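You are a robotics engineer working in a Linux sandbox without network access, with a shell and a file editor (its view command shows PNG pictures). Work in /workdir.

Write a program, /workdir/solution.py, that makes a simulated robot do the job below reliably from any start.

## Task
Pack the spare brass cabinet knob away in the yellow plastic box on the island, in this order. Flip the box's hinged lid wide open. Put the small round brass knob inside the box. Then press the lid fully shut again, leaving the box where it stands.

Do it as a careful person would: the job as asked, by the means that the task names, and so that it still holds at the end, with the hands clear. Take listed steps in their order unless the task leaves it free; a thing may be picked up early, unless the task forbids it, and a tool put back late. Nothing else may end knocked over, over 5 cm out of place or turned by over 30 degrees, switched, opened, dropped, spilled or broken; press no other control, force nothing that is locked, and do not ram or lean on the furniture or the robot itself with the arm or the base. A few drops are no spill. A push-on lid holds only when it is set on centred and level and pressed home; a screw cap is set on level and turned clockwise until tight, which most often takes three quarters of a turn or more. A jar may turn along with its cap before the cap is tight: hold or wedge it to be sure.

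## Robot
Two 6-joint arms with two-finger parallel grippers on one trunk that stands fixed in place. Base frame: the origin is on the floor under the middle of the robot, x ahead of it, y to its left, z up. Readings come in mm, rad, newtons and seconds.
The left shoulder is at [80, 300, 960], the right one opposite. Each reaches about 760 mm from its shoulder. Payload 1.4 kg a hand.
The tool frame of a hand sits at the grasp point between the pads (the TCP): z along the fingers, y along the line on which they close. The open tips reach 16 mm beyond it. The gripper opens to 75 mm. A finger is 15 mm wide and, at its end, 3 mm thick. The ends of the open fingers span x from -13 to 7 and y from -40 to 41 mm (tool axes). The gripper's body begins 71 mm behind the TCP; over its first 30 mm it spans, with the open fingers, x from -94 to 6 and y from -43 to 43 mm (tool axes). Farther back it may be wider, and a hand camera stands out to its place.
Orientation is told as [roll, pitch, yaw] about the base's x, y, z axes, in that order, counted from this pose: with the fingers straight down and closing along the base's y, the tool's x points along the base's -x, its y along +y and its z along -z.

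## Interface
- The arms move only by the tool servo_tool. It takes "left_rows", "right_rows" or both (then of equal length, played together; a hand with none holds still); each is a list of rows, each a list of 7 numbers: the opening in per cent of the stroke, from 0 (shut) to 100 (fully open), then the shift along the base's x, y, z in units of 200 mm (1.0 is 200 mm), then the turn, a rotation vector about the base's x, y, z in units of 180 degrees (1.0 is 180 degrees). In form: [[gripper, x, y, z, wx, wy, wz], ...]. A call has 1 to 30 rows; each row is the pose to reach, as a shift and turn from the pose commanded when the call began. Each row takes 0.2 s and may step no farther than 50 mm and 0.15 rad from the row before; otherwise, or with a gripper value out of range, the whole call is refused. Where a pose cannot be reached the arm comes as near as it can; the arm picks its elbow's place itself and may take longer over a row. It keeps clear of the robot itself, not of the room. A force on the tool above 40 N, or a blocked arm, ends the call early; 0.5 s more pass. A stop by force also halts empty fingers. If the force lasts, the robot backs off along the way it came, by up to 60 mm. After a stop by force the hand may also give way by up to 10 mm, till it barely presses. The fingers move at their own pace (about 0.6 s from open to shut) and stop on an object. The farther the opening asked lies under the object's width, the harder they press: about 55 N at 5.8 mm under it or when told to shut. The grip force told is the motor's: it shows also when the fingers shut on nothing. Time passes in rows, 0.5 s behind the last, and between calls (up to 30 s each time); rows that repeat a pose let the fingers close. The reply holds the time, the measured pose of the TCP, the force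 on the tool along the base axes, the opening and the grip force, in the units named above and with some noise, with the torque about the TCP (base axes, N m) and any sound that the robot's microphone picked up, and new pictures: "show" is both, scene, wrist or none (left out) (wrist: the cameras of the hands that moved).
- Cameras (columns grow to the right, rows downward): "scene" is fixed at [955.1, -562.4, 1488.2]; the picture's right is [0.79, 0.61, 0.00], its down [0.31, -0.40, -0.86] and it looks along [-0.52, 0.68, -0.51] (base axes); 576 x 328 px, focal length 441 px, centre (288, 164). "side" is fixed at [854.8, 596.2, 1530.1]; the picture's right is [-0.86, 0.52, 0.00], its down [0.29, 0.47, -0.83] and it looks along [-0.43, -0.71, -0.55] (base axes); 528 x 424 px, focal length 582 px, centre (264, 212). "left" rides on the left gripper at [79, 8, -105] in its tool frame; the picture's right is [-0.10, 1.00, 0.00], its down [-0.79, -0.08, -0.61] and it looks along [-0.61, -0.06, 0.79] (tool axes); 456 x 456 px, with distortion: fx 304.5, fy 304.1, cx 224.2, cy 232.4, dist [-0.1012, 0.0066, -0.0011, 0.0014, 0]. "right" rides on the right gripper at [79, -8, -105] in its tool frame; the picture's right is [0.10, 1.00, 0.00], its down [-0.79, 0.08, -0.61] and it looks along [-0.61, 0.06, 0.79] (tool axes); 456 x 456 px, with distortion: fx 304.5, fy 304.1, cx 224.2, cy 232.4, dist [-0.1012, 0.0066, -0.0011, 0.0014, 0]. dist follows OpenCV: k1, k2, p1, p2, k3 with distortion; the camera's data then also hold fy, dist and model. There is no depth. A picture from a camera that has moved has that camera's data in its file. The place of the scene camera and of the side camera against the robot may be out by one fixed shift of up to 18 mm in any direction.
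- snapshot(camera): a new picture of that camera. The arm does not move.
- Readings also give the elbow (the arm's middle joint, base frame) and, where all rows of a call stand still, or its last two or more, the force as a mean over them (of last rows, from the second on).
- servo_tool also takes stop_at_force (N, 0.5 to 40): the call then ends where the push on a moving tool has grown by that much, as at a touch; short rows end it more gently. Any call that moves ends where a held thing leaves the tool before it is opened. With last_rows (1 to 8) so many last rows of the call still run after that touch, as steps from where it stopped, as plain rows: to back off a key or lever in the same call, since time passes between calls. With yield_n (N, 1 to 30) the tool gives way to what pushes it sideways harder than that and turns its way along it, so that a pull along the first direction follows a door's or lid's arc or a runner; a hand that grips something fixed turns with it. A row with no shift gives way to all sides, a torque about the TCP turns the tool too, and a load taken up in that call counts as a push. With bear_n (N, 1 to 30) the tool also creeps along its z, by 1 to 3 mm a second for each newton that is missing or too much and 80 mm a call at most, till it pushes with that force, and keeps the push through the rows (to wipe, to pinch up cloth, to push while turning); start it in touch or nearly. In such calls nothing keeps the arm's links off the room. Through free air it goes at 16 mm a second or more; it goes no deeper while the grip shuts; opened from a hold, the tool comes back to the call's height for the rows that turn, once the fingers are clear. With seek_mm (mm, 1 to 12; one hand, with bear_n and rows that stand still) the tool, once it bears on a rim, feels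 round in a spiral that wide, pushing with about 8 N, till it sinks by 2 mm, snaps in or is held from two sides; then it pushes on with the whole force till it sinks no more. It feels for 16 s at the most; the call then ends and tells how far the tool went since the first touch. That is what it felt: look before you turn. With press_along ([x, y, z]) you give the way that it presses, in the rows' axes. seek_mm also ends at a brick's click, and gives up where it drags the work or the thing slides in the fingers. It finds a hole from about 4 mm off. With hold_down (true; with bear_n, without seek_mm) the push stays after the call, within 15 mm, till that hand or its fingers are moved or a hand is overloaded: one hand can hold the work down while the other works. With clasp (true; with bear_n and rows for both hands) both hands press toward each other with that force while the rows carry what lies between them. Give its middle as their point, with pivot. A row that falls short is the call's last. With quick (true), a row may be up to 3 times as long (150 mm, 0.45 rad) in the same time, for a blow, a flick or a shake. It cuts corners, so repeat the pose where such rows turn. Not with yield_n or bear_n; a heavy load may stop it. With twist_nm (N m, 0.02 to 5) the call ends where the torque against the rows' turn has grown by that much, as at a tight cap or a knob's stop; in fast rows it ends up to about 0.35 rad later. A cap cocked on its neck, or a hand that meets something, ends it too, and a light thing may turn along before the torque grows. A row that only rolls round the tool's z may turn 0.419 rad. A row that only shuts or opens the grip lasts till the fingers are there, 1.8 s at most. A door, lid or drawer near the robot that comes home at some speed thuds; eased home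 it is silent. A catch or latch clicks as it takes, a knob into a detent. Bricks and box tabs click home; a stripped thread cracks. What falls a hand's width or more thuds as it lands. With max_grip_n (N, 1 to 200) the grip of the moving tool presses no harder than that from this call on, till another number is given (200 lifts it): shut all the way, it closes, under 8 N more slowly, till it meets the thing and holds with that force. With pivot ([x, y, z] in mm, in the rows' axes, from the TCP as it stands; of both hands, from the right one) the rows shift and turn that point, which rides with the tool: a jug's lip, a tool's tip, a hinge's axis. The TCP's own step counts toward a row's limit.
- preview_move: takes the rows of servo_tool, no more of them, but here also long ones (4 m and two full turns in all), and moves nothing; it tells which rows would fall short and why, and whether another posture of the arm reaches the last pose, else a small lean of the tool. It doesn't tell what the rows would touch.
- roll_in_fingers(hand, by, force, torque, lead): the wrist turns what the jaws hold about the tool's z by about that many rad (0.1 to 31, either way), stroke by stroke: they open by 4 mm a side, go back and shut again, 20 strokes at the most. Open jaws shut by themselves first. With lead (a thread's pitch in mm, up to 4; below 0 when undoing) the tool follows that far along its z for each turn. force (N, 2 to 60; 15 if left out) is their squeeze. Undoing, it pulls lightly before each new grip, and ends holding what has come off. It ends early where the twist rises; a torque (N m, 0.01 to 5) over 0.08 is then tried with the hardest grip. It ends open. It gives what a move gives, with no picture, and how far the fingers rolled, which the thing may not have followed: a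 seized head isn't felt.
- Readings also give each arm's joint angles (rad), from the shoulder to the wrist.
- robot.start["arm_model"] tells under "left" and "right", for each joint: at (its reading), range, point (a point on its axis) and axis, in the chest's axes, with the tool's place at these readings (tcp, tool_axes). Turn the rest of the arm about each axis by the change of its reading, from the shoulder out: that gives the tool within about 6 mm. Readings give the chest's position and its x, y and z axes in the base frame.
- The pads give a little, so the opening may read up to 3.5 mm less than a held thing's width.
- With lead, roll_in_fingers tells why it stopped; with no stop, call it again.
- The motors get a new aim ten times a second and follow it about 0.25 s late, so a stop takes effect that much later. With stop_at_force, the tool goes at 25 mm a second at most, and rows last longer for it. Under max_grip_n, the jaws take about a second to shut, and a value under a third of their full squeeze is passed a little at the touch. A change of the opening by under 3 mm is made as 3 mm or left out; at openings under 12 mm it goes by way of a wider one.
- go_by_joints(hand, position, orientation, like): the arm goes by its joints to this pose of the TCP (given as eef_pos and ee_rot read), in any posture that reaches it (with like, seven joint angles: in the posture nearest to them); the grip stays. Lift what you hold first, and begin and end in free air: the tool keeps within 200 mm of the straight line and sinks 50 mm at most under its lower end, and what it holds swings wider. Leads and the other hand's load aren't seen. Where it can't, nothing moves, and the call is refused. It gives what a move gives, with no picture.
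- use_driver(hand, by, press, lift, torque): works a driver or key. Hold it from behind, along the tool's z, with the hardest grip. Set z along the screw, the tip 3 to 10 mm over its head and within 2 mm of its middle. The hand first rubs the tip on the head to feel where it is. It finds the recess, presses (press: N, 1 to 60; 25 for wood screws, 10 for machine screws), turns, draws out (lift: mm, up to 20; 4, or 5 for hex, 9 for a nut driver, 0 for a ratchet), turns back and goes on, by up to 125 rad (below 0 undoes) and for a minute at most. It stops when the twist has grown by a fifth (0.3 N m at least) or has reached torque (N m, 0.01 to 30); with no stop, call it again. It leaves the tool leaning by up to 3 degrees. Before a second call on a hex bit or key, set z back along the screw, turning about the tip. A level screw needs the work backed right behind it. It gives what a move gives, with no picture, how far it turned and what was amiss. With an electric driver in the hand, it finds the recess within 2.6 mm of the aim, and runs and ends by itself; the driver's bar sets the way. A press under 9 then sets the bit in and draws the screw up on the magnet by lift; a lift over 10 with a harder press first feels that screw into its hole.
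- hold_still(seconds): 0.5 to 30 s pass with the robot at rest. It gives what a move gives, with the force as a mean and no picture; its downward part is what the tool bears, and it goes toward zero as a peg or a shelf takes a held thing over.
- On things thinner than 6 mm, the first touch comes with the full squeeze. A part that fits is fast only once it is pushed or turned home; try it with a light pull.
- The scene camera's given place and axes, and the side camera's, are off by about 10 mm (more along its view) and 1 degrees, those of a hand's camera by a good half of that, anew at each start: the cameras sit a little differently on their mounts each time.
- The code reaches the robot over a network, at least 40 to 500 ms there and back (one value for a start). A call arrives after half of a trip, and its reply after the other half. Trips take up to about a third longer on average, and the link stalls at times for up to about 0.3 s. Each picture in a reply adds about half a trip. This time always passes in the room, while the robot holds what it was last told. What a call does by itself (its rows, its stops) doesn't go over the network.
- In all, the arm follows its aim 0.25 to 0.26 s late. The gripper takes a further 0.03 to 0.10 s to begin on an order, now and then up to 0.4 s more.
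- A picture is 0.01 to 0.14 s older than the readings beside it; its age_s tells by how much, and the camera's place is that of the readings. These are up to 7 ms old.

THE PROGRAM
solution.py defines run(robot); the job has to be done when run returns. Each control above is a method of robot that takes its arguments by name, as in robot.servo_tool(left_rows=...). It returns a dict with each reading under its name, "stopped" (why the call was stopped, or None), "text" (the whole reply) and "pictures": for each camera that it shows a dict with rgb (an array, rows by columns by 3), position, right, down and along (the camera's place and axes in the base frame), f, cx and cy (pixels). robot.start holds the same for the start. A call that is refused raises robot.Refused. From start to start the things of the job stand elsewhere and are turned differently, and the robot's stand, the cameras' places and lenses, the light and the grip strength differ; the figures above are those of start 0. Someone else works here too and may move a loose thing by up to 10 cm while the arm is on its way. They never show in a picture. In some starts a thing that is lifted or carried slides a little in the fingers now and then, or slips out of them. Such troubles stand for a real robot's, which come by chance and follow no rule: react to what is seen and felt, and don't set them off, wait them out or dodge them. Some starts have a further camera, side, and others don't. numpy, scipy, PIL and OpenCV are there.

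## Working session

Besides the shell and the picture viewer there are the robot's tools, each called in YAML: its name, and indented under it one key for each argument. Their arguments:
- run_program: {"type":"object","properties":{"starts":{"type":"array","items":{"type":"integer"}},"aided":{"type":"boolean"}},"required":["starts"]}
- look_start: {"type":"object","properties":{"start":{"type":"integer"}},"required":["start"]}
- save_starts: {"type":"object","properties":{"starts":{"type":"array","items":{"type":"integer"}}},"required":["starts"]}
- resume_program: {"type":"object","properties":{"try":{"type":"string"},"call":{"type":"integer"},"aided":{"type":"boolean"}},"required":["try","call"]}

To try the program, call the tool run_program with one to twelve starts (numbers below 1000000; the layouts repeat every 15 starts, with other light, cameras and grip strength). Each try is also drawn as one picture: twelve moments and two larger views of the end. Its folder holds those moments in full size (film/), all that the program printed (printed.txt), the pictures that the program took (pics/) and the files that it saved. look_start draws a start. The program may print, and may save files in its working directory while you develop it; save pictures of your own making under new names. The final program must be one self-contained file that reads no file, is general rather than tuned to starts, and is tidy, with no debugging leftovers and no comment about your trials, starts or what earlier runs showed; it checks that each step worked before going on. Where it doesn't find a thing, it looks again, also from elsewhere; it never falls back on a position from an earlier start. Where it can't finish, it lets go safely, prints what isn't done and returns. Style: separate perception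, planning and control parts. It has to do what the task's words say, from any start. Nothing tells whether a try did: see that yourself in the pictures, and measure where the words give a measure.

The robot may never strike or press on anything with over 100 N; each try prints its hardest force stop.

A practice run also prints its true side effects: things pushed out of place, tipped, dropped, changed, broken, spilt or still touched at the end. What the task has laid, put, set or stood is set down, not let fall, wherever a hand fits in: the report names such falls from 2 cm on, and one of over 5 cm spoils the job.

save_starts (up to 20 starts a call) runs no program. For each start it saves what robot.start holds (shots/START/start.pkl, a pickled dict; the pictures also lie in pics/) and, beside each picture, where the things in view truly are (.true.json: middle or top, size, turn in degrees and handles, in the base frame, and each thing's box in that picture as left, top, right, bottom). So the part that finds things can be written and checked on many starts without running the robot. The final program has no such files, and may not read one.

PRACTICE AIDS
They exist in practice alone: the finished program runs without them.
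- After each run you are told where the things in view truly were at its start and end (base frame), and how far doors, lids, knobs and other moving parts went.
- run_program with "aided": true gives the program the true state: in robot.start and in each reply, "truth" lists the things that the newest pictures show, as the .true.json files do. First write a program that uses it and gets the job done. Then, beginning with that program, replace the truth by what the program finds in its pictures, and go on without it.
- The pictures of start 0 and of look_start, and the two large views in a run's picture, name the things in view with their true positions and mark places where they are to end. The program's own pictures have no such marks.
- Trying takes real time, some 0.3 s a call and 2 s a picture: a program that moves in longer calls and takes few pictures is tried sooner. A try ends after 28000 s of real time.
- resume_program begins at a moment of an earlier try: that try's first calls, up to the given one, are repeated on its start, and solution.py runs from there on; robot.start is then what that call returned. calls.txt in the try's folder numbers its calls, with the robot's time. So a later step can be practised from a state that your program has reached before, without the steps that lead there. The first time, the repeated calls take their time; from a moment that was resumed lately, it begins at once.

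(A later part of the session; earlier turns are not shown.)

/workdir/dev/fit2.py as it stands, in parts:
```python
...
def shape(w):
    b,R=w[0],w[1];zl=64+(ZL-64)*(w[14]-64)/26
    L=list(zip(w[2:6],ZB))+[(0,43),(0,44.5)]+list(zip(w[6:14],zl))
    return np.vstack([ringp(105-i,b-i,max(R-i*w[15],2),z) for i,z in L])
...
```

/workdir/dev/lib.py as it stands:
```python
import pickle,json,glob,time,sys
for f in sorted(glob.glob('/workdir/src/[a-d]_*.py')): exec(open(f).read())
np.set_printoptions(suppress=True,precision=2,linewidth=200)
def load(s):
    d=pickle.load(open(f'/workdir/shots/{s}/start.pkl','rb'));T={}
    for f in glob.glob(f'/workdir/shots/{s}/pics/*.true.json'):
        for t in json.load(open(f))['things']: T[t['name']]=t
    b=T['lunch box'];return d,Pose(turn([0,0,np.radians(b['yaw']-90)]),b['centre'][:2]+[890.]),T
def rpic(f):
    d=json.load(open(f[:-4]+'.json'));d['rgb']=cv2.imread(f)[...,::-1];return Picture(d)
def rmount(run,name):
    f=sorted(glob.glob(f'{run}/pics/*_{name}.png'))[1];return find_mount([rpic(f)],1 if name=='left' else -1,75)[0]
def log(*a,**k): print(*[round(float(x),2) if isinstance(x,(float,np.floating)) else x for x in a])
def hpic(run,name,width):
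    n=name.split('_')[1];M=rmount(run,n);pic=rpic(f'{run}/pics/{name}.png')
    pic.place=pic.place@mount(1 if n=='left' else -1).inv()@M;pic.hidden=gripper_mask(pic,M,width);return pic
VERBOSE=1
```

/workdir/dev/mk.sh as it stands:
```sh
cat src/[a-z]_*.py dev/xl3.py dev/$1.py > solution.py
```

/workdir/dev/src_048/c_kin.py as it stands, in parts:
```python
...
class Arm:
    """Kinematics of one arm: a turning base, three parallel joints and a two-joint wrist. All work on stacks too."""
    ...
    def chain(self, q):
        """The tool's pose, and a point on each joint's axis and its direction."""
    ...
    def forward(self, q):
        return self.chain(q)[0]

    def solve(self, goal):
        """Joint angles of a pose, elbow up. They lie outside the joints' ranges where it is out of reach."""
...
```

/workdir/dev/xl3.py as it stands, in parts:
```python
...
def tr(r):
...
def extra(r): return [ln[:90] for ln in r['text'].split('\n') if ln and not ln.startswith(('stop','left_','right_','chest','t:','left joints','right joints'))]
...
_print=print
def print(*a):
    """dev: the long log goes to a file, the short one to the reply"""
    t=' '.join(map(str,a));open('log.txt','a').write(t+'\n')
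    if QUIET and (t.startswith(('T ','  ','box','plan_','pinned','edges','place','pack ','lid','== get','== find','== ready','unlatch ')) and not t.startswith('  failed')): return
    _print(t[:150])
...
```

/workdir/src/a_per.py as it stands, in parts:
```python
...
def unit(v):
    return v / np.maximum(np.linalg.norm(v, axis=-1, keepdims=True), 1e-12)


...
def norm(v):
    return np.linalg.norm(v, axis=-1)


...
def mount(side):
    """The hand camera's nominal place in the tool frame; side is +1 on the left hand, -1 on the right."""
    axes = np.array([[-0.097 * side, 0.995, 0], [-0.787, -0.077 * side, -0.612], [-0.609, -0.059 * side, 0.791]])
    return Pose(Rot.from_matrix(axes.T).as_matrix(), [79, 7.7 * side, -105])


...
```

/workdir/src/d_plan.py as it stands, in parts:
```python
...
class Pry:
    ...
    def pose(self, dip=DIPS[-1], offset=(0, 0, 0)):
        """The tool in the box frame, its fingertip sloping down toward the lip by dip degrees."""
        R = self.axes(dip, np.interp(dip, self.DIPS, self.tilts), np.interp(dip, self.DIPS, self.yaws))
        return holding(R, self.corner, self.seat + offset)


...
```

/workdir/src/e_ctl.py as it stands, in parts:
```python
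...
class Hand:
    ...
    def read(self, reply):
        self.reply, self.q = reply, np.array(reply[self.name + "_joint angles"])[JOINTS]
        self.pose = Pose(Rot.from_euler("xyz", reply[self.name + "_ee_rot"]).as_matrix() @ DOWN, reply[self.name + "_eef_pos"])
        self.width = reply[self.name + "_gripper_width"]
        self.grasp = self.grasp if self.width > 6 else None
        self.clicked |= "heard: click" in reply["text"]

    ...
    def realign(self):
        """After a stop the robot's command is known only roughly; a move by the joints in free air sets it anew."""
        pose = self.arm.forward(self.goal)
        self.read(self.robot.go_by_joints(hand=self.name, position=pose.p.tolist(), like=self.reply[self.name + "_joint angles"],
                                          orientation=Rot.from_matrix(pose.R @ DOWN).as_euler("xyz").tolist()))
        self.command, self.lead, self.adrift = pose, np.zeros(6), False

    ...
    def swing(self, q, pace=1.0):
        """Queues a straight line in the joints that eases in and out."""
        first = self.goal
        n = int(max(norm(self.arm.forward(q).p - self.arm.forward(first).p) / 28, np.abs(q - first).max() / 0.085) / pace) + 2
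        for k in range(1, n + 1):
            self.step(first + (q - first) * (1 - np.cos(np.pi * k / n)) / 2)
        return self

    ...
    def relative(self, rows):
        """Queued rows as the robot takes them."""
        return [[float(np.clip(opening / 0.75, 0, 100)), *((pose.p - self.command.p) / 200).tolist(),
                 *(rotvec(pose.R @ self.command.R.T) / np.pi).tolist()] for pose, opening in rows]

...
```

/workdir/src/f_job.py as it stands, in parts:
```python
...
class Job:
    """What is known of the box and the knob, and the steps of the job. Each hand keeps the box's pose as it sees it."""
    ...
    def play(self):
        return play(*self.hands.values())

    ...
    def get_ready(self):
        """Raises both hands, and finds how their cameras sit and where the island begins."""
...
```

View /workdir/dev/m.png

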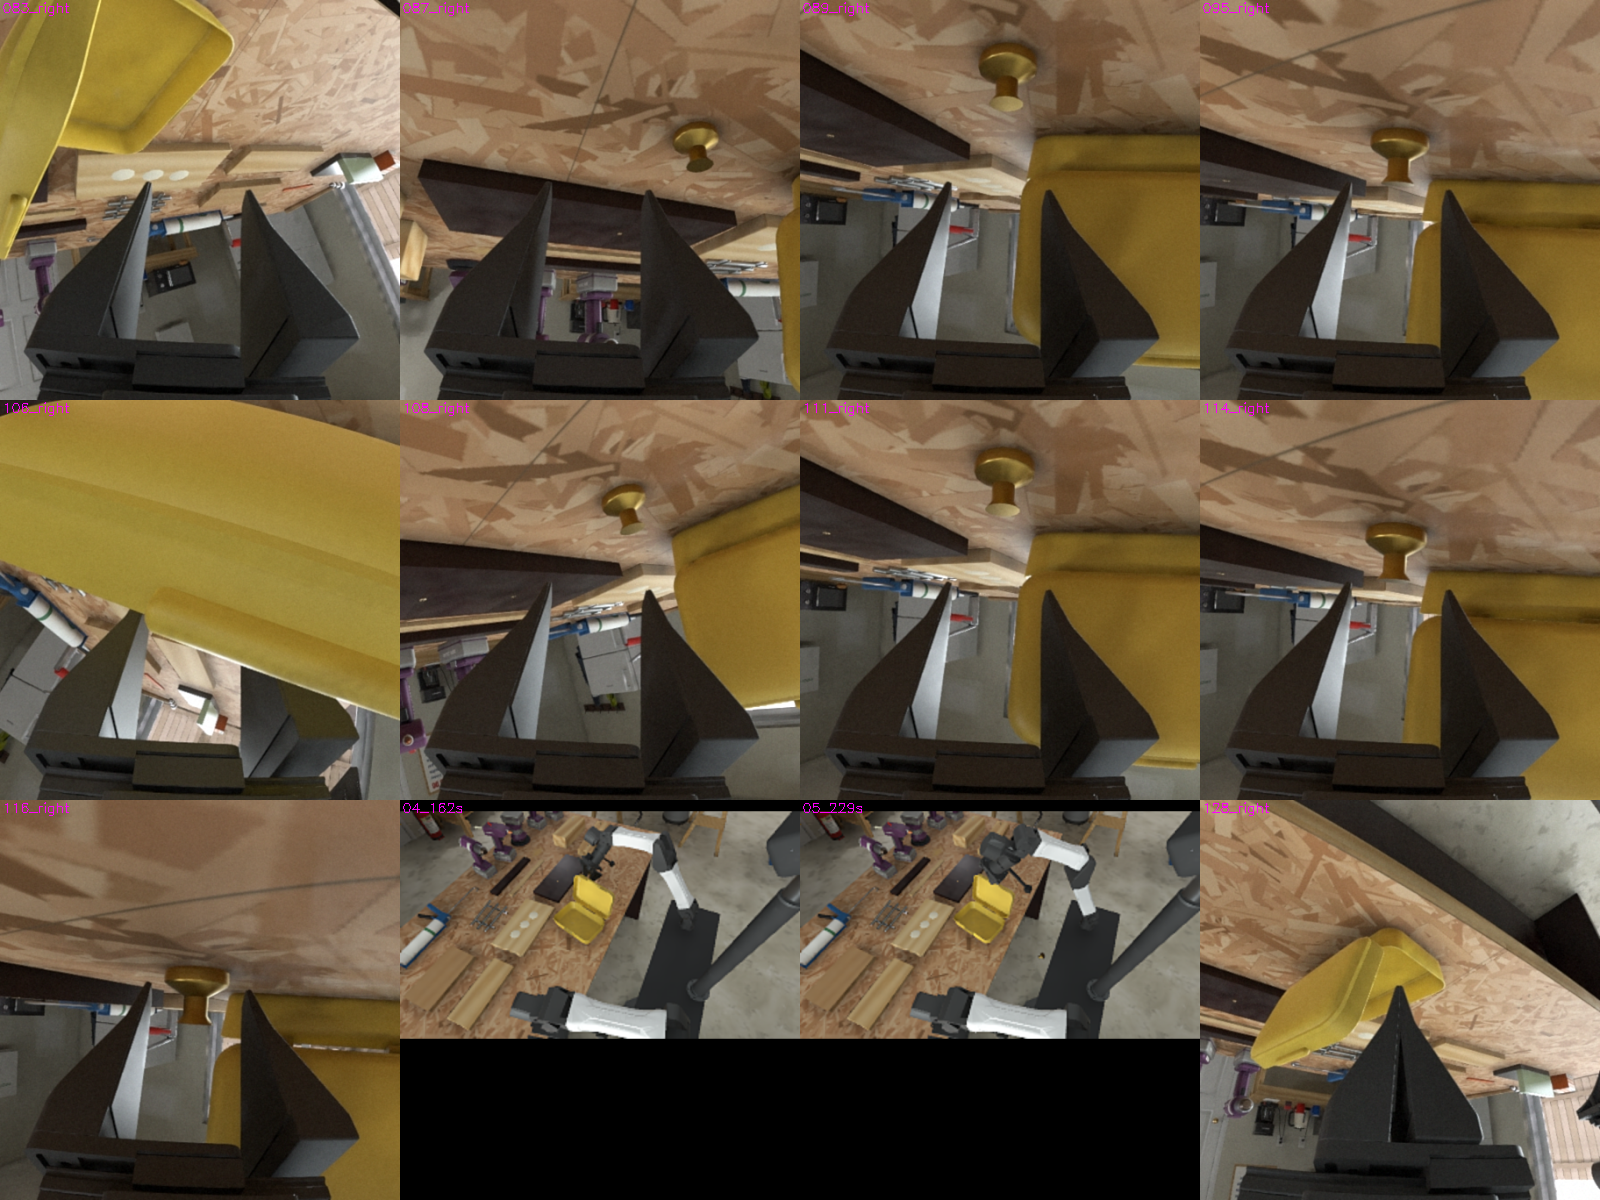

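```bash
cd /workdir && cat >> dev/xl3.py <<'EOF'
_log_short=log_short
def log_short(r,n,moving):
    _log_short(r,n,moving)
    with open('trace.txt','a') as f:
        for h in moving:
            c=h.rows[min(n,len(h.rows))-1][0];end=len(h.rows)<=n
            qc=h.arm.solve(c)
            f.write(f"{r['t']:.1f} {h.name[0]} n{n} cmd-pose {c.p-h.pose.p} "+(f"goal-pose {h.arm.forward(h.goal).p-h.pose.p} " if end else '')+f"qc-q {np.round((qc-h.q)*1000).astype(int)} F {np.array(r[h.name+'_wrist_force'])} q {np.round(h.q,2).tolist()} {tr(r)}\n")
EOF
sh dev/mk.sh full; grep -l "held thing left" runs/*/log.txt runs/*/printed.txt 2>/dev/null | xargs grep -h "held thing left" | cut -c1-120 | sort | uniq -c; grep -l "held thing left" runs/*/printed.txt; grep -h "  grip" runs/*/log.txt | awk '{print $2}' | sort -n | tr '\n' ' '
```

```text
      1 48 39 [ 0.1  1.3 -5.2] seen [69.9  1.  32.9] w 69.9 3.8 : the held thing left  slip -20 held 4.99  |box 5,-1,1 0d lid -0
      1 48 47 [-3.4 -0.4  0.8] seen [67.7 -0.1 47.4] w 69.8 5.9 ): the held thing left slip -34 held 10.43  |box 1,1,1 0d lid -0
      1 56 45 [-0.2  0.2 -4. ] seen [69.2  0.8 40.8] w 69.7 6.2 : the held thing left  slip -26 held 7.08  |box 5,-1,1 0d lid -0
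      1 56 48 [-2.   0.2 -2.8] seen [68.   0.7 45.2] w 69.9 4.2 : the held thing left  slip -30 held 8.99  |box 5,0,1 -1d lid -0
      1 <run_path>.Stopped: stopped in row 1 (left hand): the held thing left the tool; the commanded pose is now the measured o
      1 <run_path>.Stopped: stopped in row 2 (right hand): the held thing left the tool; the commanded pose is now the measured 
      1 <run_path>.Stopped: stopped in row 4 (right hand): the held thing left the tool; the commanded pose is now the measured 
      1 STOP stopped in row 10 (left hand): the held thing left the tool; the commanded pose is now the measured one
      2 open_lid: stopped in row 5 (left hand): the held thing left the tool; the commanded pose is now the measured one
      2 open_lid: stopped in row 6 (right hand): the held thing left the tool; the commanded pose is now the measured one
      2 pack_knob: stopped in row 15 (right hand): the held thing left the tool; the commanded pose is now the measured one
      1 pack_knob: stopped in row 7 (right hand): the held thing left the tool; the commanded pose is now the measured one
runs/034_start1/printed.txt
runs/034_start13/printed.txt
runs/035_start1/printed.txt
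runs/035_start13/printed.txt
runs/036_start1/printed.txt
runs/036_start13/printed.txt
runs/047_start6/printed.txt
runs/049_start20/printed.txt
runs/049_start26/printed.txt
runs/054_start26/printed.txt
14.7 15.6 15.6 15.9 16.0 16.0 16.1 16.1 16.2 16.2 16.3 16.4 27.3 
```

run_program:
  starts: [27]
  aided: true

```text
start 27: the program ran to its end; ended at 318 s after 151 calls; force stops 0; side effects: none; picture: runs/055_start27/film.png
truly, at the start (base frame, mm): lunch box lid middle [519.0, -78.0, 957.0], turned to -0.0 degrees (shut 0.0, open 105.0); brass cabinet knob middle [451.0, -317.0, 903.0], turned 156.0 degrees; lunch box middle [519.0, -75.0, 911.0], turned 9.0 degrees; shelf edge with loose banding middle [710.0, 300.0, 899.0], turned 90.0 degrees; undrilled drawer front middle [740.0, -370.0, 899.0], turned 88.0 degrees
truly, at the end (base frame, mm): lunch box lid middle [521.0, -75.0, 957.0], turned to -0.0 degrees (shut 0.0, open 105.0); brass cabinet knob middle [468.0, -84.0, 907.0], turned 169.0 degrees; lunch box middle [520.0, -72.0, 912.0], turned 14.0 degrees; shelf edge with loose banding middle [710.0, 300.0, 899.0], turned 90.0 degrees; undrilled drawer front middle [740.0, -370.0, 899.0], turned 88.0 degrees
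truly, parts that move: lunch box lid turns from 0 (shut) to 105 (open) degrees: -0 at the start, -0 to 105 on the way, -0 at the end
open_lid: the catch is on the box's other side
  failed  |box 0,0,0 0d lid -0.0
REALIGN right False [44.3 -2.7 -1.8]
pried 17 3.67  |box 3,-1,1 5d lid 2.4
== open_lid 196.5
== pack_knob 248.1
shut_lid: the lid has stayed open
  failed  |box 1,3,1 5d lid -0.0
== shut_lid 318.0
Done: the knob is in the box and the lid is latched.
```

```bash
cd /workdir && cat runs/055_start27/log.txt | cut -c1-160; grep ' r n' runs/055_start27/trace.txt | sed -n 9,75p | cut -c1-175
```

```text
edges [np.float64(334.0), np.float64(354.0)]
== get_ready 2.1
box [-27.9 -17.9] 179.79 0.95 81 0.02 0.0
box [12.7  9.8] 178.06 0.91 116 0.0 0.0
== find_box 8.9
  peaks [(0.45, array([ 430., -336.,  890.])), (0.24, array([668., 558., 890.]))]
  closer [ 430. -336.  890.] [ 466.7 -321.9  912.2]
== ready_knob 15.5
unlatch left 1 49.0 9.0 room 0.42 spare 78 lead 57 gap 34 w 44.0 skew 0 
open_lid: the catch is on the box's other side
  failed  |box 0,0,0 0d lid -0.0
box [-28.2 -17.6] -0.16 0.98 83 0.01 0.0
plan_opening right r 1.96 room 0.31 spare 34 clear 39 low 48 tilt 66 z [-
lid 0.0 0.53  |box 0,0,0 0d lid -0.0
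unlatch right -1 49.0 9.0 room 0.67 spare 120 lead 41 gap 39 w 36.0 skew 0
pinned [ 1.4 -0.2 -5.4]  |box 0,-1,1 0d lid -0.0
  miss [ 0.2 -9.2 -6.6]  |box 0,-1,1 0d lid -0.0
  miss [ 0.2 -3.9 -1.7]  |box 1,-1,1 1d lid -0.0
  miss [ 2.4  2.1 10.4]  |box 1,-1,1 1d lid -0.0
  miss [ 2.7  0.7 10.8]  |box 3,0,1 2d lid -0.0
  miss [-0.4  6.  -3.9]  |box 3,0,1 2d lid 0.0
  miss [ 3.4 -1.7  4.1]  |box 2,0,1 2d lid -0.0
  miss [-0.1  1.8 -7.6]  |box 3,0,1 3d lid -0.0
  miss [-0.6 -0.5  0.2]  |box 4,1,1 4d lid -0.0
REALIGN right False [44.3 -2.7 -1.8]
pried 17 3.67  |box 3,-1,1 5d lid 2.4
plan_opening right r 1.83 room 0.42 spare 40 clear 38 low 48 tilt 66 z [-
  fit r 0.50 59 [ -8.5  -8.1 -32.4] [-1.5 -0.5 -2.3] 0.0
lid 0.0 2.8  |box 2,-1,1 5d lid 2.6
  lifted  |box 2,2,1 5d lid 10.6
  swung  |box 1,2,1 5d lid 105.0
lid 108.51 None  |box 1,2,1 5d lid 105.0
== open_lid 196.5
  closer [ 466.7 -321.9  912.2] [ 463.8 -322.9  913.9]
pack right r 3.18 room 0.24 spare 56 clear 109 low 85 tilt 11 z [-0
  at knob 4.2 [ 3.2  0.2 18.1]  |box 1,2,1 5d lid 105.0
  at knob 2.8 [ 1.4  0.7 -3.2]  |box 1,2,1 5d lid 105.0
  grip 15.9  |box 1,2,1 5d lid 105.0
place r 1.83 room 0.35 spare 37 clear 24 low 81 tilt 18 z [-0.
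  down 15.9  |box 1,2,1 5d lid 105.0
  inside 0.21 [ -3.4 -56.4   6.5] [ -1.4 -54.6 -11.9]
== pack_knob 248.1
plan_closing left r 2.04 room 0.64 spare 132 clear 20 low 88 tilt 70 z [
  tipped  |box 1,3,1 5d lid -0.0 heard: click
plan_pressing right r 1.25 room 0.48 spare 34 clear 15 low 109 tilt 32 z [
  fit r 0.55 63 [ 3.1  8.4 23.7] [3.6 3.8 4.6] 105.0
lid 105.0 None  |box 1,3,1 5d lid -0.0
shut_lid: the lid has stayed open
  failed  |box 1,3,1 5d lid -0.0
box [-26.8 -16.7] -0.63 0.97 83 0.13 0.05
box [32.9 19.9] -7.33 0.64 52 0.0 0.05
plan_pressing right r 1.06 room 0.49 spare 35 clear 14 low 89 tilt 40 z [-
lid 0.0 None  |box 1,3,1 5d lid -0.0
  press 12 [-5.4 -1.2 -3.4]  |box 1,3,1 5d lid -0.0
plan_opening right r 1.83 room 0.38 spare 48 clear 38 low 48 tilt 66 z [-
lid 0.0 0.51  |box 1,3,1 5d lid -0.0
== shut_lid 318.0
Done: the knob is in the box and the lid is latched.
40.2 r n22 cmd-pose [ 0.5  1.5 -1. ] goal-pose [-2.1 -1.  -0. ] qc-q [  1  16 -12  11 -13   6] F [-7.5  2.9 -1.3] q [-0.09, 0.8, 0.92, 1.37, 0.42, 0.02]  |box 0,0,0 0d lid -0.
45.5 r n15 cmd-pose [-1.5 -1.6  0.5] goal-pose [0.  1.1 0.4] qc-q [  0 -11  10  -7  11   3] F [3.3 0.  2.4] q [-0.2, -0.02, 1.64, 1.26, 1.57, 0.0]  |box 0,0,0 0d lid -0.0
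66.2 r n18 cmd-pose [ 0.6  2.6 -1.1] goal-pose [-0.2 -0.  -0.8] qc-q [ 4 11 -6  3 -8  6] F [-8.3  1.4 -0.7] q [-0.08, 0.74, 1.2, 1.39, 0.7, 0.98]  |box 0,-1,1 0d lid -0.0
70.2 r n10 cmd-pose [-32.    1.1   2.2] goal-pose [-31.9  -0.3   5.7] qc-q [  5  22 -32 203   4  -5] F [-18.4   5.2  -7.6] q [0.02, 1.0, 0.62, 1.33, 0.72, 0.35]  |box 0,-1,1 0
71.7 r n3 cmd-pose [-22.    0.3   7.8] goal-pose [-21.1  -1.4   6.5] qc-q [  2  -7  -4 127   2   5] F [-10.3   0.9  -4.9] q [0.04, 0.97, 0.69, 1.36, 0.72, 0.38]  |box 0,-1,1 0
73.1 r n3 cmd-pose [-31.3  -1.1   4.9] goal-pose [-26.7   0.2   4.2] qc-q [ -2   5  -2 185  -7   2] F [-9.8  4.7 -6.5] q [0.03, 0.98, 0.66, 1.35, 0.72, 0.38]  |box 0,-1,1 0d l
74.6 r n3 cmd-pose [-29.8   0.2  13.1] goal-pose [-20.8  -2.    8.4] qc-q [  1 -15  -3 171  -6  -1] F [10.9  1.5 -1.6] q [0.04, 0.98, 0.68, 1.36, 0.72, 0.37]  |box 0,-1,1 0d l
76.1 r n3 cmd-pose [-29.7  -1.2  10.4] goal-pose [-24.6   0.3  -0.5] qc-q [ -2  -5  -9 178  -4   1] F [-11.2   3.8  -7.4] q [0.03, 0.97, 0.67, 1.35, 0.72, 0.38]  |box 0,-1,1 0
78.1 r n2 cmd-pose [-17.2   1.9   9.8] goal-pose [-16.1  -1.1   6.5] qc-q [  5 -25  24  75  -9   9] F [11.5 -0.7 -0.8] q [0.04, 0.97, 0.7, 1.36, 0.71, 0.41]  |box 0,-1,1 0d li
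79.5 r n3 cmd-pose [-21.9   1.3  11.6] goal-pose [-10.7  -1.4   2.9] qc-q [  5 -23  13 113  -4  10] F [11.9  1.5 -0.9] q [0.04, 0.96, 0.72, 1.37, 0.7, 0.41]  |box 0,-1,1 0d li
81.0 r n3 cmd-pose [-22.1  -0.3   0.1] goal-pose [-16.3  -1.7   1.4] qc-q [  1   8   3 127  -1  10] F [-3.   0.1 -1. ] q [0.05, 0.96, 0.7, 1.36, 0.72, 0.41]  |box 0,-1,1 0d li
82.4 r n3 cmd-pose [-22.3  -1.7  10. ] goal-pose [-14.9  -0.3   5.1] qc-q [ -4 -19  15 120  -9   1] F [ 1.7  1.6 -2.5] q [0.04, 0.97, 0.7, 1.36, 0.71, 0.42]  |box 0,-1,1 0d li
84.2 r n5 cmd-pose [-13.8  11.   15.3] goal-pose [-8.1 -4.7  5.5] qc-q [ 16 -14  -3  63 -43  12] F [11.  -2.4  0.5] q [0.06, 0.96, 0.73, 1.37, 0.7, 0.43]  |box 0,-1,1 0d lid -
86.8 r n4 cmd-pose [-12.4  -1.7   9.3] goal-pose [-10.    0.    5.8] qc-q [ -3 -15   1  71  -2   2] F [13.   0.3  0. ] q [0.04, 0.94, 0.74, 1.37, 0.7, 0.4]  |box 0,-1,1 0d lid
88.3 r n3 cmd-pose [-18.2   0.5  10.1] goal-pose [-11.8  -0.7   1.1] qc-q [  2 -10  -8 109  -4   8] F [-12.8   1.5  -5.5] q [0.05, 0.94, 0.73, 1.37, 0.72, 0.41]  |box 1,-1,1 0
89.8 r n3 cmd-pose [-17.   -0.2   6. ] goal-pose [-9.9  1.2  9.5] qc-q [ -2   2  -5 103 -13  -2] F [ 5.5  0.9 -0.8] q [0.04, 0.95, 0.75, 1.37, 0.71, 0.42]  |box 1,-1,1 0d lid 
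91.3 r n3 cmd-pose [-21.5   2.1   6.9] goal-pose [-15.   -0.8  -2.5] qc-q [  4  -7  10 114 -19   2] F [-6.7  2.4 -6.1] q [0.04, 0.94, 0.71, 1.36, 0.71, 0.4]  |box 1,-1,1 1d li
93.1 r n5 cmd-pose [-11.2  11.5  13.9] goal-pose [-5.5 -4.2  3.9] qc-q [ 18 -10 -11  54 -40  15] F [-8.1 -2.  -5.3] q [0.06, 0.93, 0.76, 1.37, 0.7, 0.42]  |box 1,-1,1 1d lid -
95.3 r n3 cmd-pose [-6.3 -2.4  7.4] goal-pose [-6.5 -0.8  4.4] qc-q [ -5 -15   0  40   0  -1] F [12.7 -0.3  1.7] q [0.04, 0.93, 0.77, 1.38, 0.7, 0.41]  |box 1,-1,1 1d lid -0.0
96.8 r n3 cmd-pose [-13.1  -2.4   9.9] goal-pose [-8.2  0.6  0.8] qc-q [ -5 -14 -11  87   6   4] F [ 4.8  1.1 -0.7] q [0.04, 0.92, 0.76, 1.38, 0.71, 0.41]  |box 1,-1,1 1d lid 
98.2 r n3 cmd-pose [-13.   -2.2   9.8] goal-pose [-8.2  0.7  0.8] qc-q [ -5 -13 -12  88   6   4] F [ 3.3  0.2 -2.2] q [0.04, 0.92, 0.76, 1.38, 0.71, 0.41]  |box 1,-1,1 1d lid 
99.7 r n3 cmd-pose [-12.9  -2.    9.7] goal-pose [-8.2  0.7  0.7] qc-q [ -3 -12 -13  88   5   5] F [ 2.5  0.7 -1.3] q [0.04, 0.92, 0.76, 1.38, 0.71, 0.41]  |box 1,-1,1 1d lid 
101.5 r n5 cmd-pose [-8.5 10.1  8.8] goal-pose [-2.9 -4.3  0.8] qc-q [ 15  -6  -5  33 -33   9] F [ 7.8 -3.7  2. ] q [0.06, 0.91, 0.78, 1.38, 0.7, 0.43]  |box 1,-1,1 1d lid -0.
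103.8 r n3 cmd-pose [-6.6 -3.4 -2.9] goal-pose [-7.7 -0.6  0. ] qc-q [ -6  19 -18  60   2   2] F [-9.8  1.9 -3.9] q [0.04, 0.92, 0.76, 1.37, 0.71, 0.4]  |box 3,0,1 2d lid -0.0
105.2 r n3 cmd-pose [-13.   -1.3   0.4] goal-pose [-9.9  0.6  2.1] qc-q [ -3  16 -16  94  -8   2] F [-10.1   2.1  -3.6] q [0.04, 0.93, 0.75, 1.37, 0.71, 0.41]  |box 3,0,1 2d l
106.6 r n3 cmd-pose [-13.1   0.6  11. ] goal-pose [-4.  -1.8  6.2] qc-q [  2 -11 -13  83  -9  -4] F [ 8.3  0.1 -0.4] q [0.05, 0.93, 0.78, 1.38, 0.71, 0.42]  |box 3,0,1 2d lid 
108.2 r n3 cmd-pose [-14.6  -0.9   7.3] goal-pose [-9.9  0.5 -2.6] qc-q [-2 -6 -6 90 -4  2] F [-8.7  2.7 -4.1] q [0.04, 0.93, 0.75, 1.37, 0.7, 0.4]  |box 3,0,1 2d lid -0.0
110.1 r n5 cmd-pose [-10.8  11.8   9.4] goal-pose [-5.  -3.9 -0.6] qc-q [ 18  -8   7  37 -42  13] F [-10.1  -1.8  -3.6] q [0.06, 0.92, 0.77, 1.37, 0.7, 0.42]  |box 3,0,1 2d li
112.4 r n3 cmd-pose [-6.9 -3.  -2.2] goal-pose [-7.9 -1.4 -0.4] qc-q [-6 10 -5 50  0 -3] F [-9.   1.3 -1.2] q [0.04, 0.93, 0.76, 1.37, 0.7, 0.41]  |box 3,0,1 2d lid -0.0
113.8 r n3 cmd-pose [-14.4  -2.9  -0.9] goal-pose [-7.2  0.7  4.9] qc-q [-5  4  7 81  5  1] F [3.2 0.8 0.3] q [0.04, 0.94, 0.76, 1.38, 0.71, 0.41]  |box 3,0,1 2d lid -0.0
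115.5 r n3 cmd-pose [-11.9  -1.2   8.8] goal-pose [-7.1  0.5 -0.1] qc-q [ -3  -9 -11  79  -2  -1] F [-6.3  1.9 -2.8] q [0.04, 0.93, 0.76, 1.38, 0.7, 0.42]  |box 3,0,1 2d lid -
116.9 r n3 cmd-pose [-12.7  -0.2   6.9] goal-pose [-6.5 -1.1  0.4] qc-q [  2  -5 -14  81   5  -5] F [-4.8  0.7 -3.3] q [0.05, 0.93, 0.76, 1.38, 0.71, 0.41]  |box 3,0,1 2d lid 
118.8 r n5 cmd-pose [-6.5 11.4 11.6] goal-pose [-0.9 -2.9  3.8] qc-q [ 18  -6 -13  28 -36  15] F [-10.7  -0.7  -3.8] q [0.06, 0.92, 0.79, 1.38, 0.71, 0.42]  |box 3,0,1 2d lid 
121.3 r n4 cmd-pose [-11.6  -2.2  -1. ] goal-pose [-12.6   0.8   2.2] qc-q [ -4  18 -21  88  -2   0] F [-15.4   2.7  -4.5] q [0.04, 0.95, 0.72, 1.36, 0.72, 0.41]  |box 3,0,1 2
122.8 r n3 cmd-pose [-19.9  -0.8   2.6] goal-pose [-16.9   0.5   3.3] qc-q [ -3   9  -6 122  -9   3] F [ 5.8  1.9 -0.4] q [0.04, 0.96, 0.7, 1.36, 0.71, 0.41]  |box 3,0,1 2d li
124.2 r n3 cmd-pose [-20.   -0.6  13.2] goal-pose [-12.2   0.3   8.2] qc-q [ -3 -19   0 116 -11   3] F [-6.8  1.8 -5.4] q [0.04, 0.96, 0.72, 1.37, 0.71, 0.41]  |box 3,0,1 2d l
125.6 r n3 cmd-pose [-19.4  -0.7  14.3] goal-pose [-13.8  -0.4   1.2] qc-q [ -2 -16  -9 118  -8   2] F [-2.9  2.3 -3.9] q [0.04, 0.95, 0.71, 1.36, 0.7, 0.41]  |box 3,0,1 2d li
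127.4 r n5 cmd-pose [-11.4  11.8  14.3] goal-pose [-5.6 -3.9  4.3] qc-q [ 18  -4 -20  60 -42  12] F [10.6 -4.3  0.3] q [0.06, 0.94, 0.75, 1.37, 0.7, 0.43]  |box 2,0,1 2d lid -
129.8 r n3 cmd-pose [-5.6 -1.3  7.6] goal-pose [-5.9  0.3  4.5] qc-q [ -4  -8 -10  42  -9  -3] F [6.3 0.7 0.6] q [0.04, 0.94, 0.76, 1.38, 0.71, 0.41]  |box 3,0,1 2d lid -0.0
131.2 r n3 cmd-pose [-15.9  -1.   -0.5] goal-pose [-11.2   0.4  -1. ] qc-q [-4 13 -2 98 -8  1] F [-5.7  2.  -1.7] q [0.04, 0.94, 0.73, 1.37, 0.71, 0.41]  |box 3,0,1 3d lid -0.
132.7 r n3 cmd-pose [-19.   -1.7   1.6] goal-pose [-11.7  -0.5   6.2] qc-q [ -4  -2  19 100  -6   7] F [-2.3  1.3 -1.9] q [0.04, 0.96, 0.73, 1.36, 0.71, 0.41]  |box 3,0,1 3d l
134.1 r n3 cmd-pose [-15.6  -0.8  12.5] goal-pose [-6.8  0.6  9.7] qc-q [ -1 -21   3  90  -5   4] F [-1.6  2.6 -3.5] q [0.04, 0.96, 0.76, 1.38, 0.71, 0.41]  |box 3,0,1 3d lid 
135.9 r n5 cmd-pose [-10.4  12.2  15.4] goal-pose [-4.7 -3.4  5.7] qc-q [ 18 -16   0  38 -45  13] F [ 8.2 -3.6  0.5] q [0.06, 0.94, 0.76, 1.37, 0.7, 0.42]  |box 3,0,1 3d lid -
138.2 r n3 cmd-pose [-13.8  -2.5   0.7] goal-pose [-14.8  -0.8   2. ] qc-q [-5 12 -9 93 -7  4] F [-15.    3.9  -3.9] q [0.04, 0.95, 0.71, 1.36, 0.71, 0.4]  |box 4,1,1 4d lid -
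139.7 r n3 cmd-pose [-18.3  -1.7   5.2] goal-pose [-11.3   0.1   9.6] qc-q [ -4   4  -9 116  -6   2] F [-1.9  2.4 -3. ] q [0.04, 0.96, 0.73, 1.37, 0.71, 0.41]  |box 4,1,1 4d l
141.1 r n3 cmd-pose [-21.   -1.8   9.1] goal-pose [-15.7  -0.1   0.9] qc-q [ -4 -14   5 118  -5   3] F [ 9.8  0.3 -0.9] q [0.04, 0.96, 0.7, 1.36, 0.71, 0.4]  |box 4,1,1 4d lid
142.5 r n3 cmd-pose [-20.4  -1.2   8.4] goal-pose [-12.6   0.2   2.3] qc-q [ -1 -11   4 116  -2   6] F [ 2.1  2.  -2.4] q [0.04, 0.95, 0.72, 1.37, 0.7, 0.41]  |box 4,1,1 4d li
144.3 r n5 cmd-pose [-12.9  11.9  11. ] goal-pose [-7.2 -3.5  1.5] qc-q [ 20  -1 -12  63 -38  14] F [-12.9   0.2  -3.9] q [0.05, 0.94, 0.74, 1.37, 0.7, 0.42]  |box 4,1,1 4d li
151.9 r n29 cmd-pose [-2.5 -1.2  2.3] goal-pose [  6.9 -10.6  -4.2] qc-q [ -1 -12  -1  21   8  -5] F [ 1.8  0.2 -0.3] q [0.08, 0.28, 1.86, 0.25, 0.63, 0.19]  |box 2,-2,1 4d li
154.3 r n8 cmd-pose [ 2.8 -2.8 -3. ] goal-pose [ 1.3 -1.4 -3.5] qc-q [-2  8 -6  3 15 -2] F [-4.8  1.  -1.1] q [0.01, 0.28, 1.8, 0.37, 0.63, 0.1]  |box 1,-3,1 3d lid 2.5
158.5 r n16 cmd-pose [-43.   -0.3  -1.5] goal-pose [-44.3   2.7   1.8] qc-q [ -1  11  -6 250   9   5] F [-17.5   5.6  -8.7] q [-0.02, 1.04, 0.53, 1.28, 0.71, 0.32]  |box 3,-1,
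169.8 r n8 cmd-pose [-1.8 -0.8  1.5] goal-pose [-0.8  0.8 -1.2] qc-q [ -4  -7  12  -4 -12  -5] F [ 9.7 -3.8  4.5] q [-0.12, 0.62, 1.07, 1.17, 0.44, 0.23]  |box 2,-1,1 5d lid 2
173.2 r n6 cmd-pose [ 1.8  0.7 -5.2] goal-pose [ 2.9 -1.3  3.6] qc-q [ 3 13 -7 -6  8  4] F [-7.3  1.4  0.7] q [-0.03, 0.85, 1.1, 0.89, 0.47, 0.31]  |box 2,-1,1 5d lid 2.6
174.6 r n3 cmd-pose [ 1.  -1.  -2.5] goal-pose [-0.7  1.6  2.1] qc-q [-2  7 -5  0  8 -2] F [-2.2  0.5  0. ] q [-0.04, 0.86, 1.07, 0.9, 0.47, 0.31]  |box 2,-1,1 5d lid 2.6
176.0 r n3 cmd-pose [-0.1  0.7  6.2] goal-pose [ 0.8 -0.9  5.5] qc-q [  2 -13  -5   5   5  -9] F [ 5.6 -1.8  1.2] q [-0.03, 0.85, 1.09, 0.88, 0.47, 0.31]  |box 2,-1,1 5d lid 2
177.4 r n3 cmd-pose [ 0.8 -0.6  9.1] goal-pose [-0.1  1.3  0.2] qc-q [ -3 -12  -7   0 -10   1] F [ 3.7 -1.5 -1.5] q [-0.04, 0.85, 1.08, 0.9, 0.47, 0.3]  |box 2,-1,1 5d lid 2.6
184.8 r n29 cmd-pose [-1.6  3.5 10.3] goal-pose [-0.9  1.5  3.5] qc-q [  6 -18  -5  -1   1  14] F [ 4.  -1.  -1.7] q [0.04, 0.85, 0.92, 1.02, 0.46, 0.34]  |box 2,2,1 5d lid 10
190.7 r n25 cmd-pose [-1.5  1.   6.1] goal-pose [ 0.3 -0.5  4.4] qc-q [  4 -18  12 -20   6   9] F [7.9 1.4 1.9] q [0.38, 0.67, 1.0, 0.65, 0.65, 0.89]  |box 1,2,1 5d lid 105.0
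194.3 r n14 cmd-pose [ 0.9 -0.6 -3.4] goal-pose [-0.5  1.  -3. ] qc-q [-3 12 -4  8 -9 -1] F [-7.6  0.6 -3.9] q [0.22, 0.6, 0.85, 1.02, 0.54, 0.69]  |box 1,2,1 5d lid 105.0
196.5 r n6 cmd-pose [ 0.3 -0.7 -2.2] goal-pose [-1.   1.1 -1.1] qc-q [-3  1 12 -7 -8  1] F [ 5.4 -0.1  3.3] q [0.01, 0.81, 0.68, 1.34, 0.44, 0.29]  |box 1,2,1 5d lid 105.0
201.6 r n15 cmd-pose [-0.7 -2.   0.7] goal-pose [4.2 0.5 1.7] qc-q [-3 -8  4 -5  6 -4] F [2.5 0.6 4.1] q [-0.06, -0.2, 1.52, 1.41, 1.57, 0.0]  |box 1,2,1 5d lid 105.0
209.9 r n20 cmd-pose [-18.   -2.8  -2. ] goal-pose [-16.8  -6.4   0.2] qc-q [  1  19 -44 105 -11  -6] F [-10.3  -1.9  -7.8] q [0.31, 0.79, 0.62, 1.35, 1.13, -1.08]  |box 1,2,1
214.2 r n12 cmd-pose [-0.8 -3.1  4.4] goal-pose [0.2 0.  3. ] qc-q [ -5 -10  -3   2   4   4] F [ 9.3 -1.1  4.1] q [-0.07, 0.44, 1.19, 1.32, 1.44, -0.62]  |box 1,2,1 5d lid 105
217.2 r n7 cmd-pose [ 1.8  1.  -2.6] goal-pose [1.  0.2 3.1] qc-q [ 3 14 -8  0  5  7] F [-1.4 -1.   0.6] q [-0.05, 0.48, 1.19, 1.28, 1.55, -0.14]  |box 1,2,1 5d lid 105.0
220.0 r n7 cmd-pose [-0.1  0.4  4.3] goal-pose [ 0.6 -0.4  4.2] qc-q [  3 -11   1  -1   6   5] F [ 2.9 -0.9 -0.3] q [-0.04, 0.47, 1.39, 1.09, 1.55, -0.13]  |box 1,2,1 5d lid 1
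221.4 r n3 cmd-pose [1.6 0.  6.8] goal-pose [0.8 0.5 0.2] qc-q [ -3 -11  -9   2  -6   2] F [ 0.2 -0.1 -3.1] q [-0.04, 0.47, 1.38, 1.1, 1.54, -0.12]  |box 1,2,1 5d lid 105.0
223.4 r n3 cmd-pose [-0.1 -0.8  2.7] goal-pose [ 0.5 -0.   1.4] qc-q [ -3 -10   5  -4  -5  -9] F [5.  0.  0.9] q [-0.04, 0.46, 1.48, 1.02, 1.54, -0.12]  |box 1,2,1 5d lid 105.
```

```bash
cd /workdir && grep -n " 70.2 s" runs/055_start27/calls.txt; cat > dev/e2.py <<'EOF'
def run(robot):
    _print(robot.start['text'][:1500])
EOF
sh dev/mk.sh e2; python - <<'EOF'
exec(open('/workdir/dev/lib.py').read())
d,b,T=load(12)
a=Arm(d,'right');print(a.limits,a.home,a.points,a.axes,sep='\n')
for q in ([0.02, 1.0, 0.62, 1.33, 0.72, 0.35],[0.04, 0.93, 0.77, 1.38, 0.7, 0.41],[-0.02, 1.04, 0.53, 1.28, 0.71, 0.32],[0.31, 0.79, 0.62, 1.35, 1.13, -1.08],[-0.08, 0.74, 1.2, 1.39, 0.7, 0.98],[-0.09, 0.8, 0.92, 1.37, 0.42, 0.02],[-0.06, -0.2, 1.52, 1.41, 1.57, 0.0]):
    q=np.array(q);pose,P,A=a.chain(q)
    cam=pose@mount(-1).p
    u=unit(P[3]-P[2]);dd=lambda X:norm(np.cross(X-P[2],u))
    print(q,'elbow',P[2],'pitch',P[3],'wrist',P[4],'tcp',pose.p,'cam',cam,'cam-fore',dd(cam),'body',dd(pose@np.array([-94,0,-85.])))
EOF
```

```text
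31:31 70.2 s servo_tool
[[-2.58  3.02]
 [-1.54  2.06]
 [ 0.49  3.05]
 [-1.54  1.54]
 [ 0.03  3.11]
 [-2.06  2.06]]
[-0.    0.14  2.06  0.93  1.56 -0.  ]
[[  60.   -299.8   919.2 ]
 [  80.   -299.9   960.1 ]
 [ 115.9  -300.   1221.7 ]
 [ 349.4  -301.1  1126.3 ]
 [ 350.41 -301.13 1052.35]
 [ 350.9  -300.8  1017.  ]]
[[ 0.    0.    1.  ]
 [ 0.    1.    0.  ]
 [ 0.    1.    0.  ]
 [ 0.    1.    0.  ]
 [-1.    0.   -0.01]
 [ 0.01  0.01 -1.  ]]
[0.02 1.   0.62 1.33 0.72 0.35] elbow [ 302.15 -294.92 1102.75] pitch [ 549.76 -290.05 1150.61] wrist [ 563.83 -289.79 1078.01] tcp [ 539.25 -155.23  973.58] cam [ 449.11 -222.89 1041.57] cam-fore 112.08190349701871 body 149.03633998081216
[0.04 0.93 0.77 1.38 0.7  0.41] elbow [ 291.49 -290.5  1117.94] pitch [ 541.99 -280.56 1145.86] wrist [ 546.52 -280.4  1072.05] tcp [ 506.47 -143.34  975.98] cam [ 428.41 -211.08 1057.49] cam-fore 105.71415824033775 body 151.93420362719047
[-0.02  1.04  0.53  1.28  0.71  0.32] elbow [ 307.68 -304.72 1093.75] pitch [ 552.58 -309.7  1153.93] wrist [ 573.83 -310.15 1083.09] tcp [ 564.66 -174.75  977.27] cam [ 465.66 -240.97 1033.31] cam-fore 117.10113596565772 body 145.710042415409
[ 0.31  0.79  0.62  1.35  1.13 -1.08] elbow [ 257.68 -236.44 1145.94] pitch [ 478.87 -165.67 1244.38] wrist [ 505.1  -157.29 1175.73] tcp [ 535.11 -110.   1013.04] cam [ 519.49 -231.65 1060.81] cam-fore 191.64267309731008 body 149.14388980518177
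[-0.08  0.74  1.2   1.39  0.7   0.98] elbow [ 257.43 -315.59 1155.08] pitch [ 506.76 -335.66 1122.61] wrist [ 492.94 -334.58 1049.96] tcp [ 466.15 -181.13  976.77] cam [ 434.92 -219.56 1098.73] cam-fore 115.13212251161232 body 163.35803134079083
[-0.09  0.8   0.92  1.37  0.42  0.02] elbow [ 268.59 -318.59 1144.05] pitch [ 518.76 -341.25 1166.95] wrist [ 522.55 -341.61 1093.09] tcp [ 495.9  -186.33 1023.87] cam [ 406.43 -277.02 1056.97] cam-fore 112.55459597746008 body 132.4386969167442
[-0.06 -0.2   1.52  1.41  1.57  0.  ] elbow [  27.62 -297.81 1218.89] pitch [ 249.67 -311.23 1337.8 ] wrist [ 279.19 -313.02 1270.02] tcp [ 305.37 -314.47 1099.94] cam [ 190.7  -315.37 1164.55] cam-fore 125.39580072834558 body 158.78192840701692
```

resume_program:
  try: "055_start27"
  call: 31
  aided: true

```text
start 27: the program ran to its end; ended at 70 s after 0 calls; force stops 0; side effects: lunch box lid is still touched; picture: runs/056_start27/film.png
truly, at the start (base frame, mm): lunch box lid middle [519.0, -78.0, 957.0], turned to -0.0 degrees (shut 0.0, open 105.0); brass cabinet knob middle [451.0, -317.0, 903.0], turned 156.0 degrees; lunch box middle [519.0, -75.0, 911.0], turned 9.0 degrees; shelf edge with loose banding middle [710.0, 300.0, 899.0], turned 90.0 degrees; undrilled drawer front middle [740.0, -370.0, 899.0], turned 88.0 degrees
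truly, at the end (base frame, mm): lunch box lid middle [520.0, -79.0, 957.0], turned to -0.0 degrees (shut 0.0, open 105.0); brass cabinet knob middle [451.0, -317.0, 903.0], turned 156.0 degrees; lunch box middle [519.0, -76.0, 912.0], turned 9.0 degrees; patched filler panel middle [740.0, -20.0, 899.0], turned 92.0 degrees; undrilled drawer front middle [740.0, -370.0, 899.0], turned 88.0 degrees; cabinet bar pull middle [880.0, 0.0, 896.0], turned 90.0 degrees; shelf edge with loose banding middle [710.0, 300.0, 899.0], turned 90.0 degrees; scribe moulding middle [920.0, -300.0, 894.0], turned 90.0 degrees; cabinet bar pull middle [925.0, 0.0, 896.0], turned 93.0 degrees
truly, parts that move: lunch box lid turns from 0 (shut) to 105 (open) degrees: -0 at the start, -0 to -0 on the way, -0 at the end
t: 70.2
left_eef_pos: [470.8, -13.6, 950.6]
left_ee_rot: [-1.128, 0.002, 0.258]
left_wrist_force: [-0.1, 2.3, 9.3]
left_wrist_torque: [-0.22, -0.02, -0.09]
left_gripper_width: 45.1
left_finger_force: 3.5
left_joint angles: [0.361, 0.565, 0.0, 1.714, -0.024, 0.745, 1.031]
left_elbow: [210.9, 243.1, 1183.1]
right_eef_pos: [540.4, -157.5, 973.9]
right_ee_rot: [0.861, 0.068, -0.213]
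right_wrist_force: [-17.2, 5.3, -7.3]
right_wrist_torque: [-0.04, -1.38, -0.02]
right_gripper_width: 74.9
right_finger_force: 0.0
right_joint angles: [0.016, 0.998, 0.0, 0.618, 1.328, 0.724, 0.349]
right_elbow: [302.0, -296.1, 1102.9]
right joints allow a turn about the tool's z of: [1.745, -0.175]
chest position: [-0.2, 0.1, 960.1]
chest axes: [[1.0, 0.0, 0.0001], [0.0, 1.0, -0.0001], [-0.0001, 0.0001, 1.0]]
```

```bash
cd /workdir && ls runs/056_start27/film runs/056_start27/pics | tail -30; python - <<'EOF'
import cv2,glob,numpy as np
f=sorted(glob.glob('/workdir/runs/056_start27/film/*.png'))[-1];im=cv2.imread(f);print(im.shape)
h,w=im.shape[:2]
cv2.imwrite('/workdir/dev/m.png',cv2.resize(im[int(h*.25):,int(w*.1):int(w*.75)],None,fx=2.5,fy=2.5,interpolation=cv2.INTER_CUBIC))
EOF
```

```text
runs/056_start27/film:
00_0s.png
01_6s.png
02_13s.png
03_21s.png
04_28s.png
05_40s.png
06_40s.png
07_46s.png
08_53s.png
09_58s.png
10_66s.png
11_70s.png
(400, 640, 3)ls: cannot access 'runs/056_start27/pics': No such file or directory
```

View /workdir/dev/m.png

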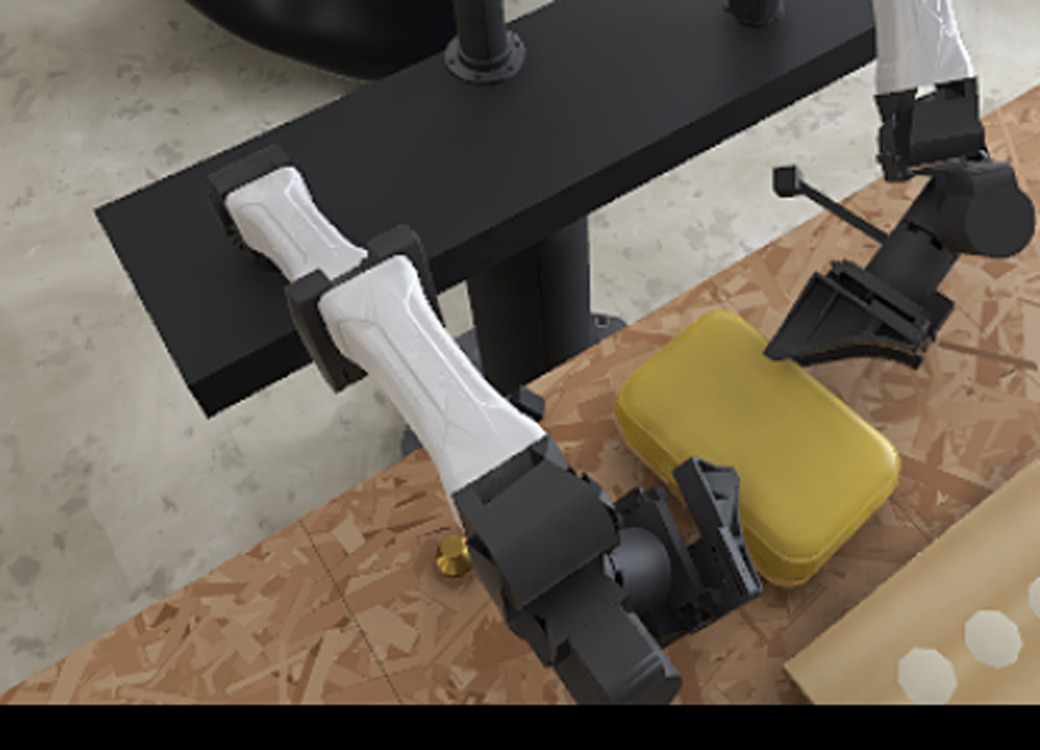

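```bash
cd /workdir && cat > dev/e2.py <<'EOF'
def run(robot):
    job=Job(robot);job.get_ready();h=job.hands['right'];h.box=job.hands['left'].box
    for q2,q3,q5,q6 in ((0.7,0.62,0.72,0.35),(0.7,0.62,1.5,0),(0.3,1.2,0.72,0.35),(0.1,1.6,1.5,0)):
        h.swing(np.array([-0.3,q2,q3,1.1,q5,q6]));play(h);h.realign()
        for q4 in (1.3,1.38,1.45,1.52):
            h.swing(np.array([-0.3,q2,q3,q4,q5,q6]))
            rows=h.relative(h.rows);t=robot.preview_move(right_rows=rows)['text']
            play(h)
            _print(q3,q5,q4,np.round((h.goal-h.q)*1000).astype(int),np.array(h.reply['right_wrist_force']),h.reply['right_wrist_torque'][1],'' if t.startswith('every row') else t[:150].replace('\n',' '),extra(h.reply))
EOF
sh dev/mk.sh e2
```

```text
(no output)
```

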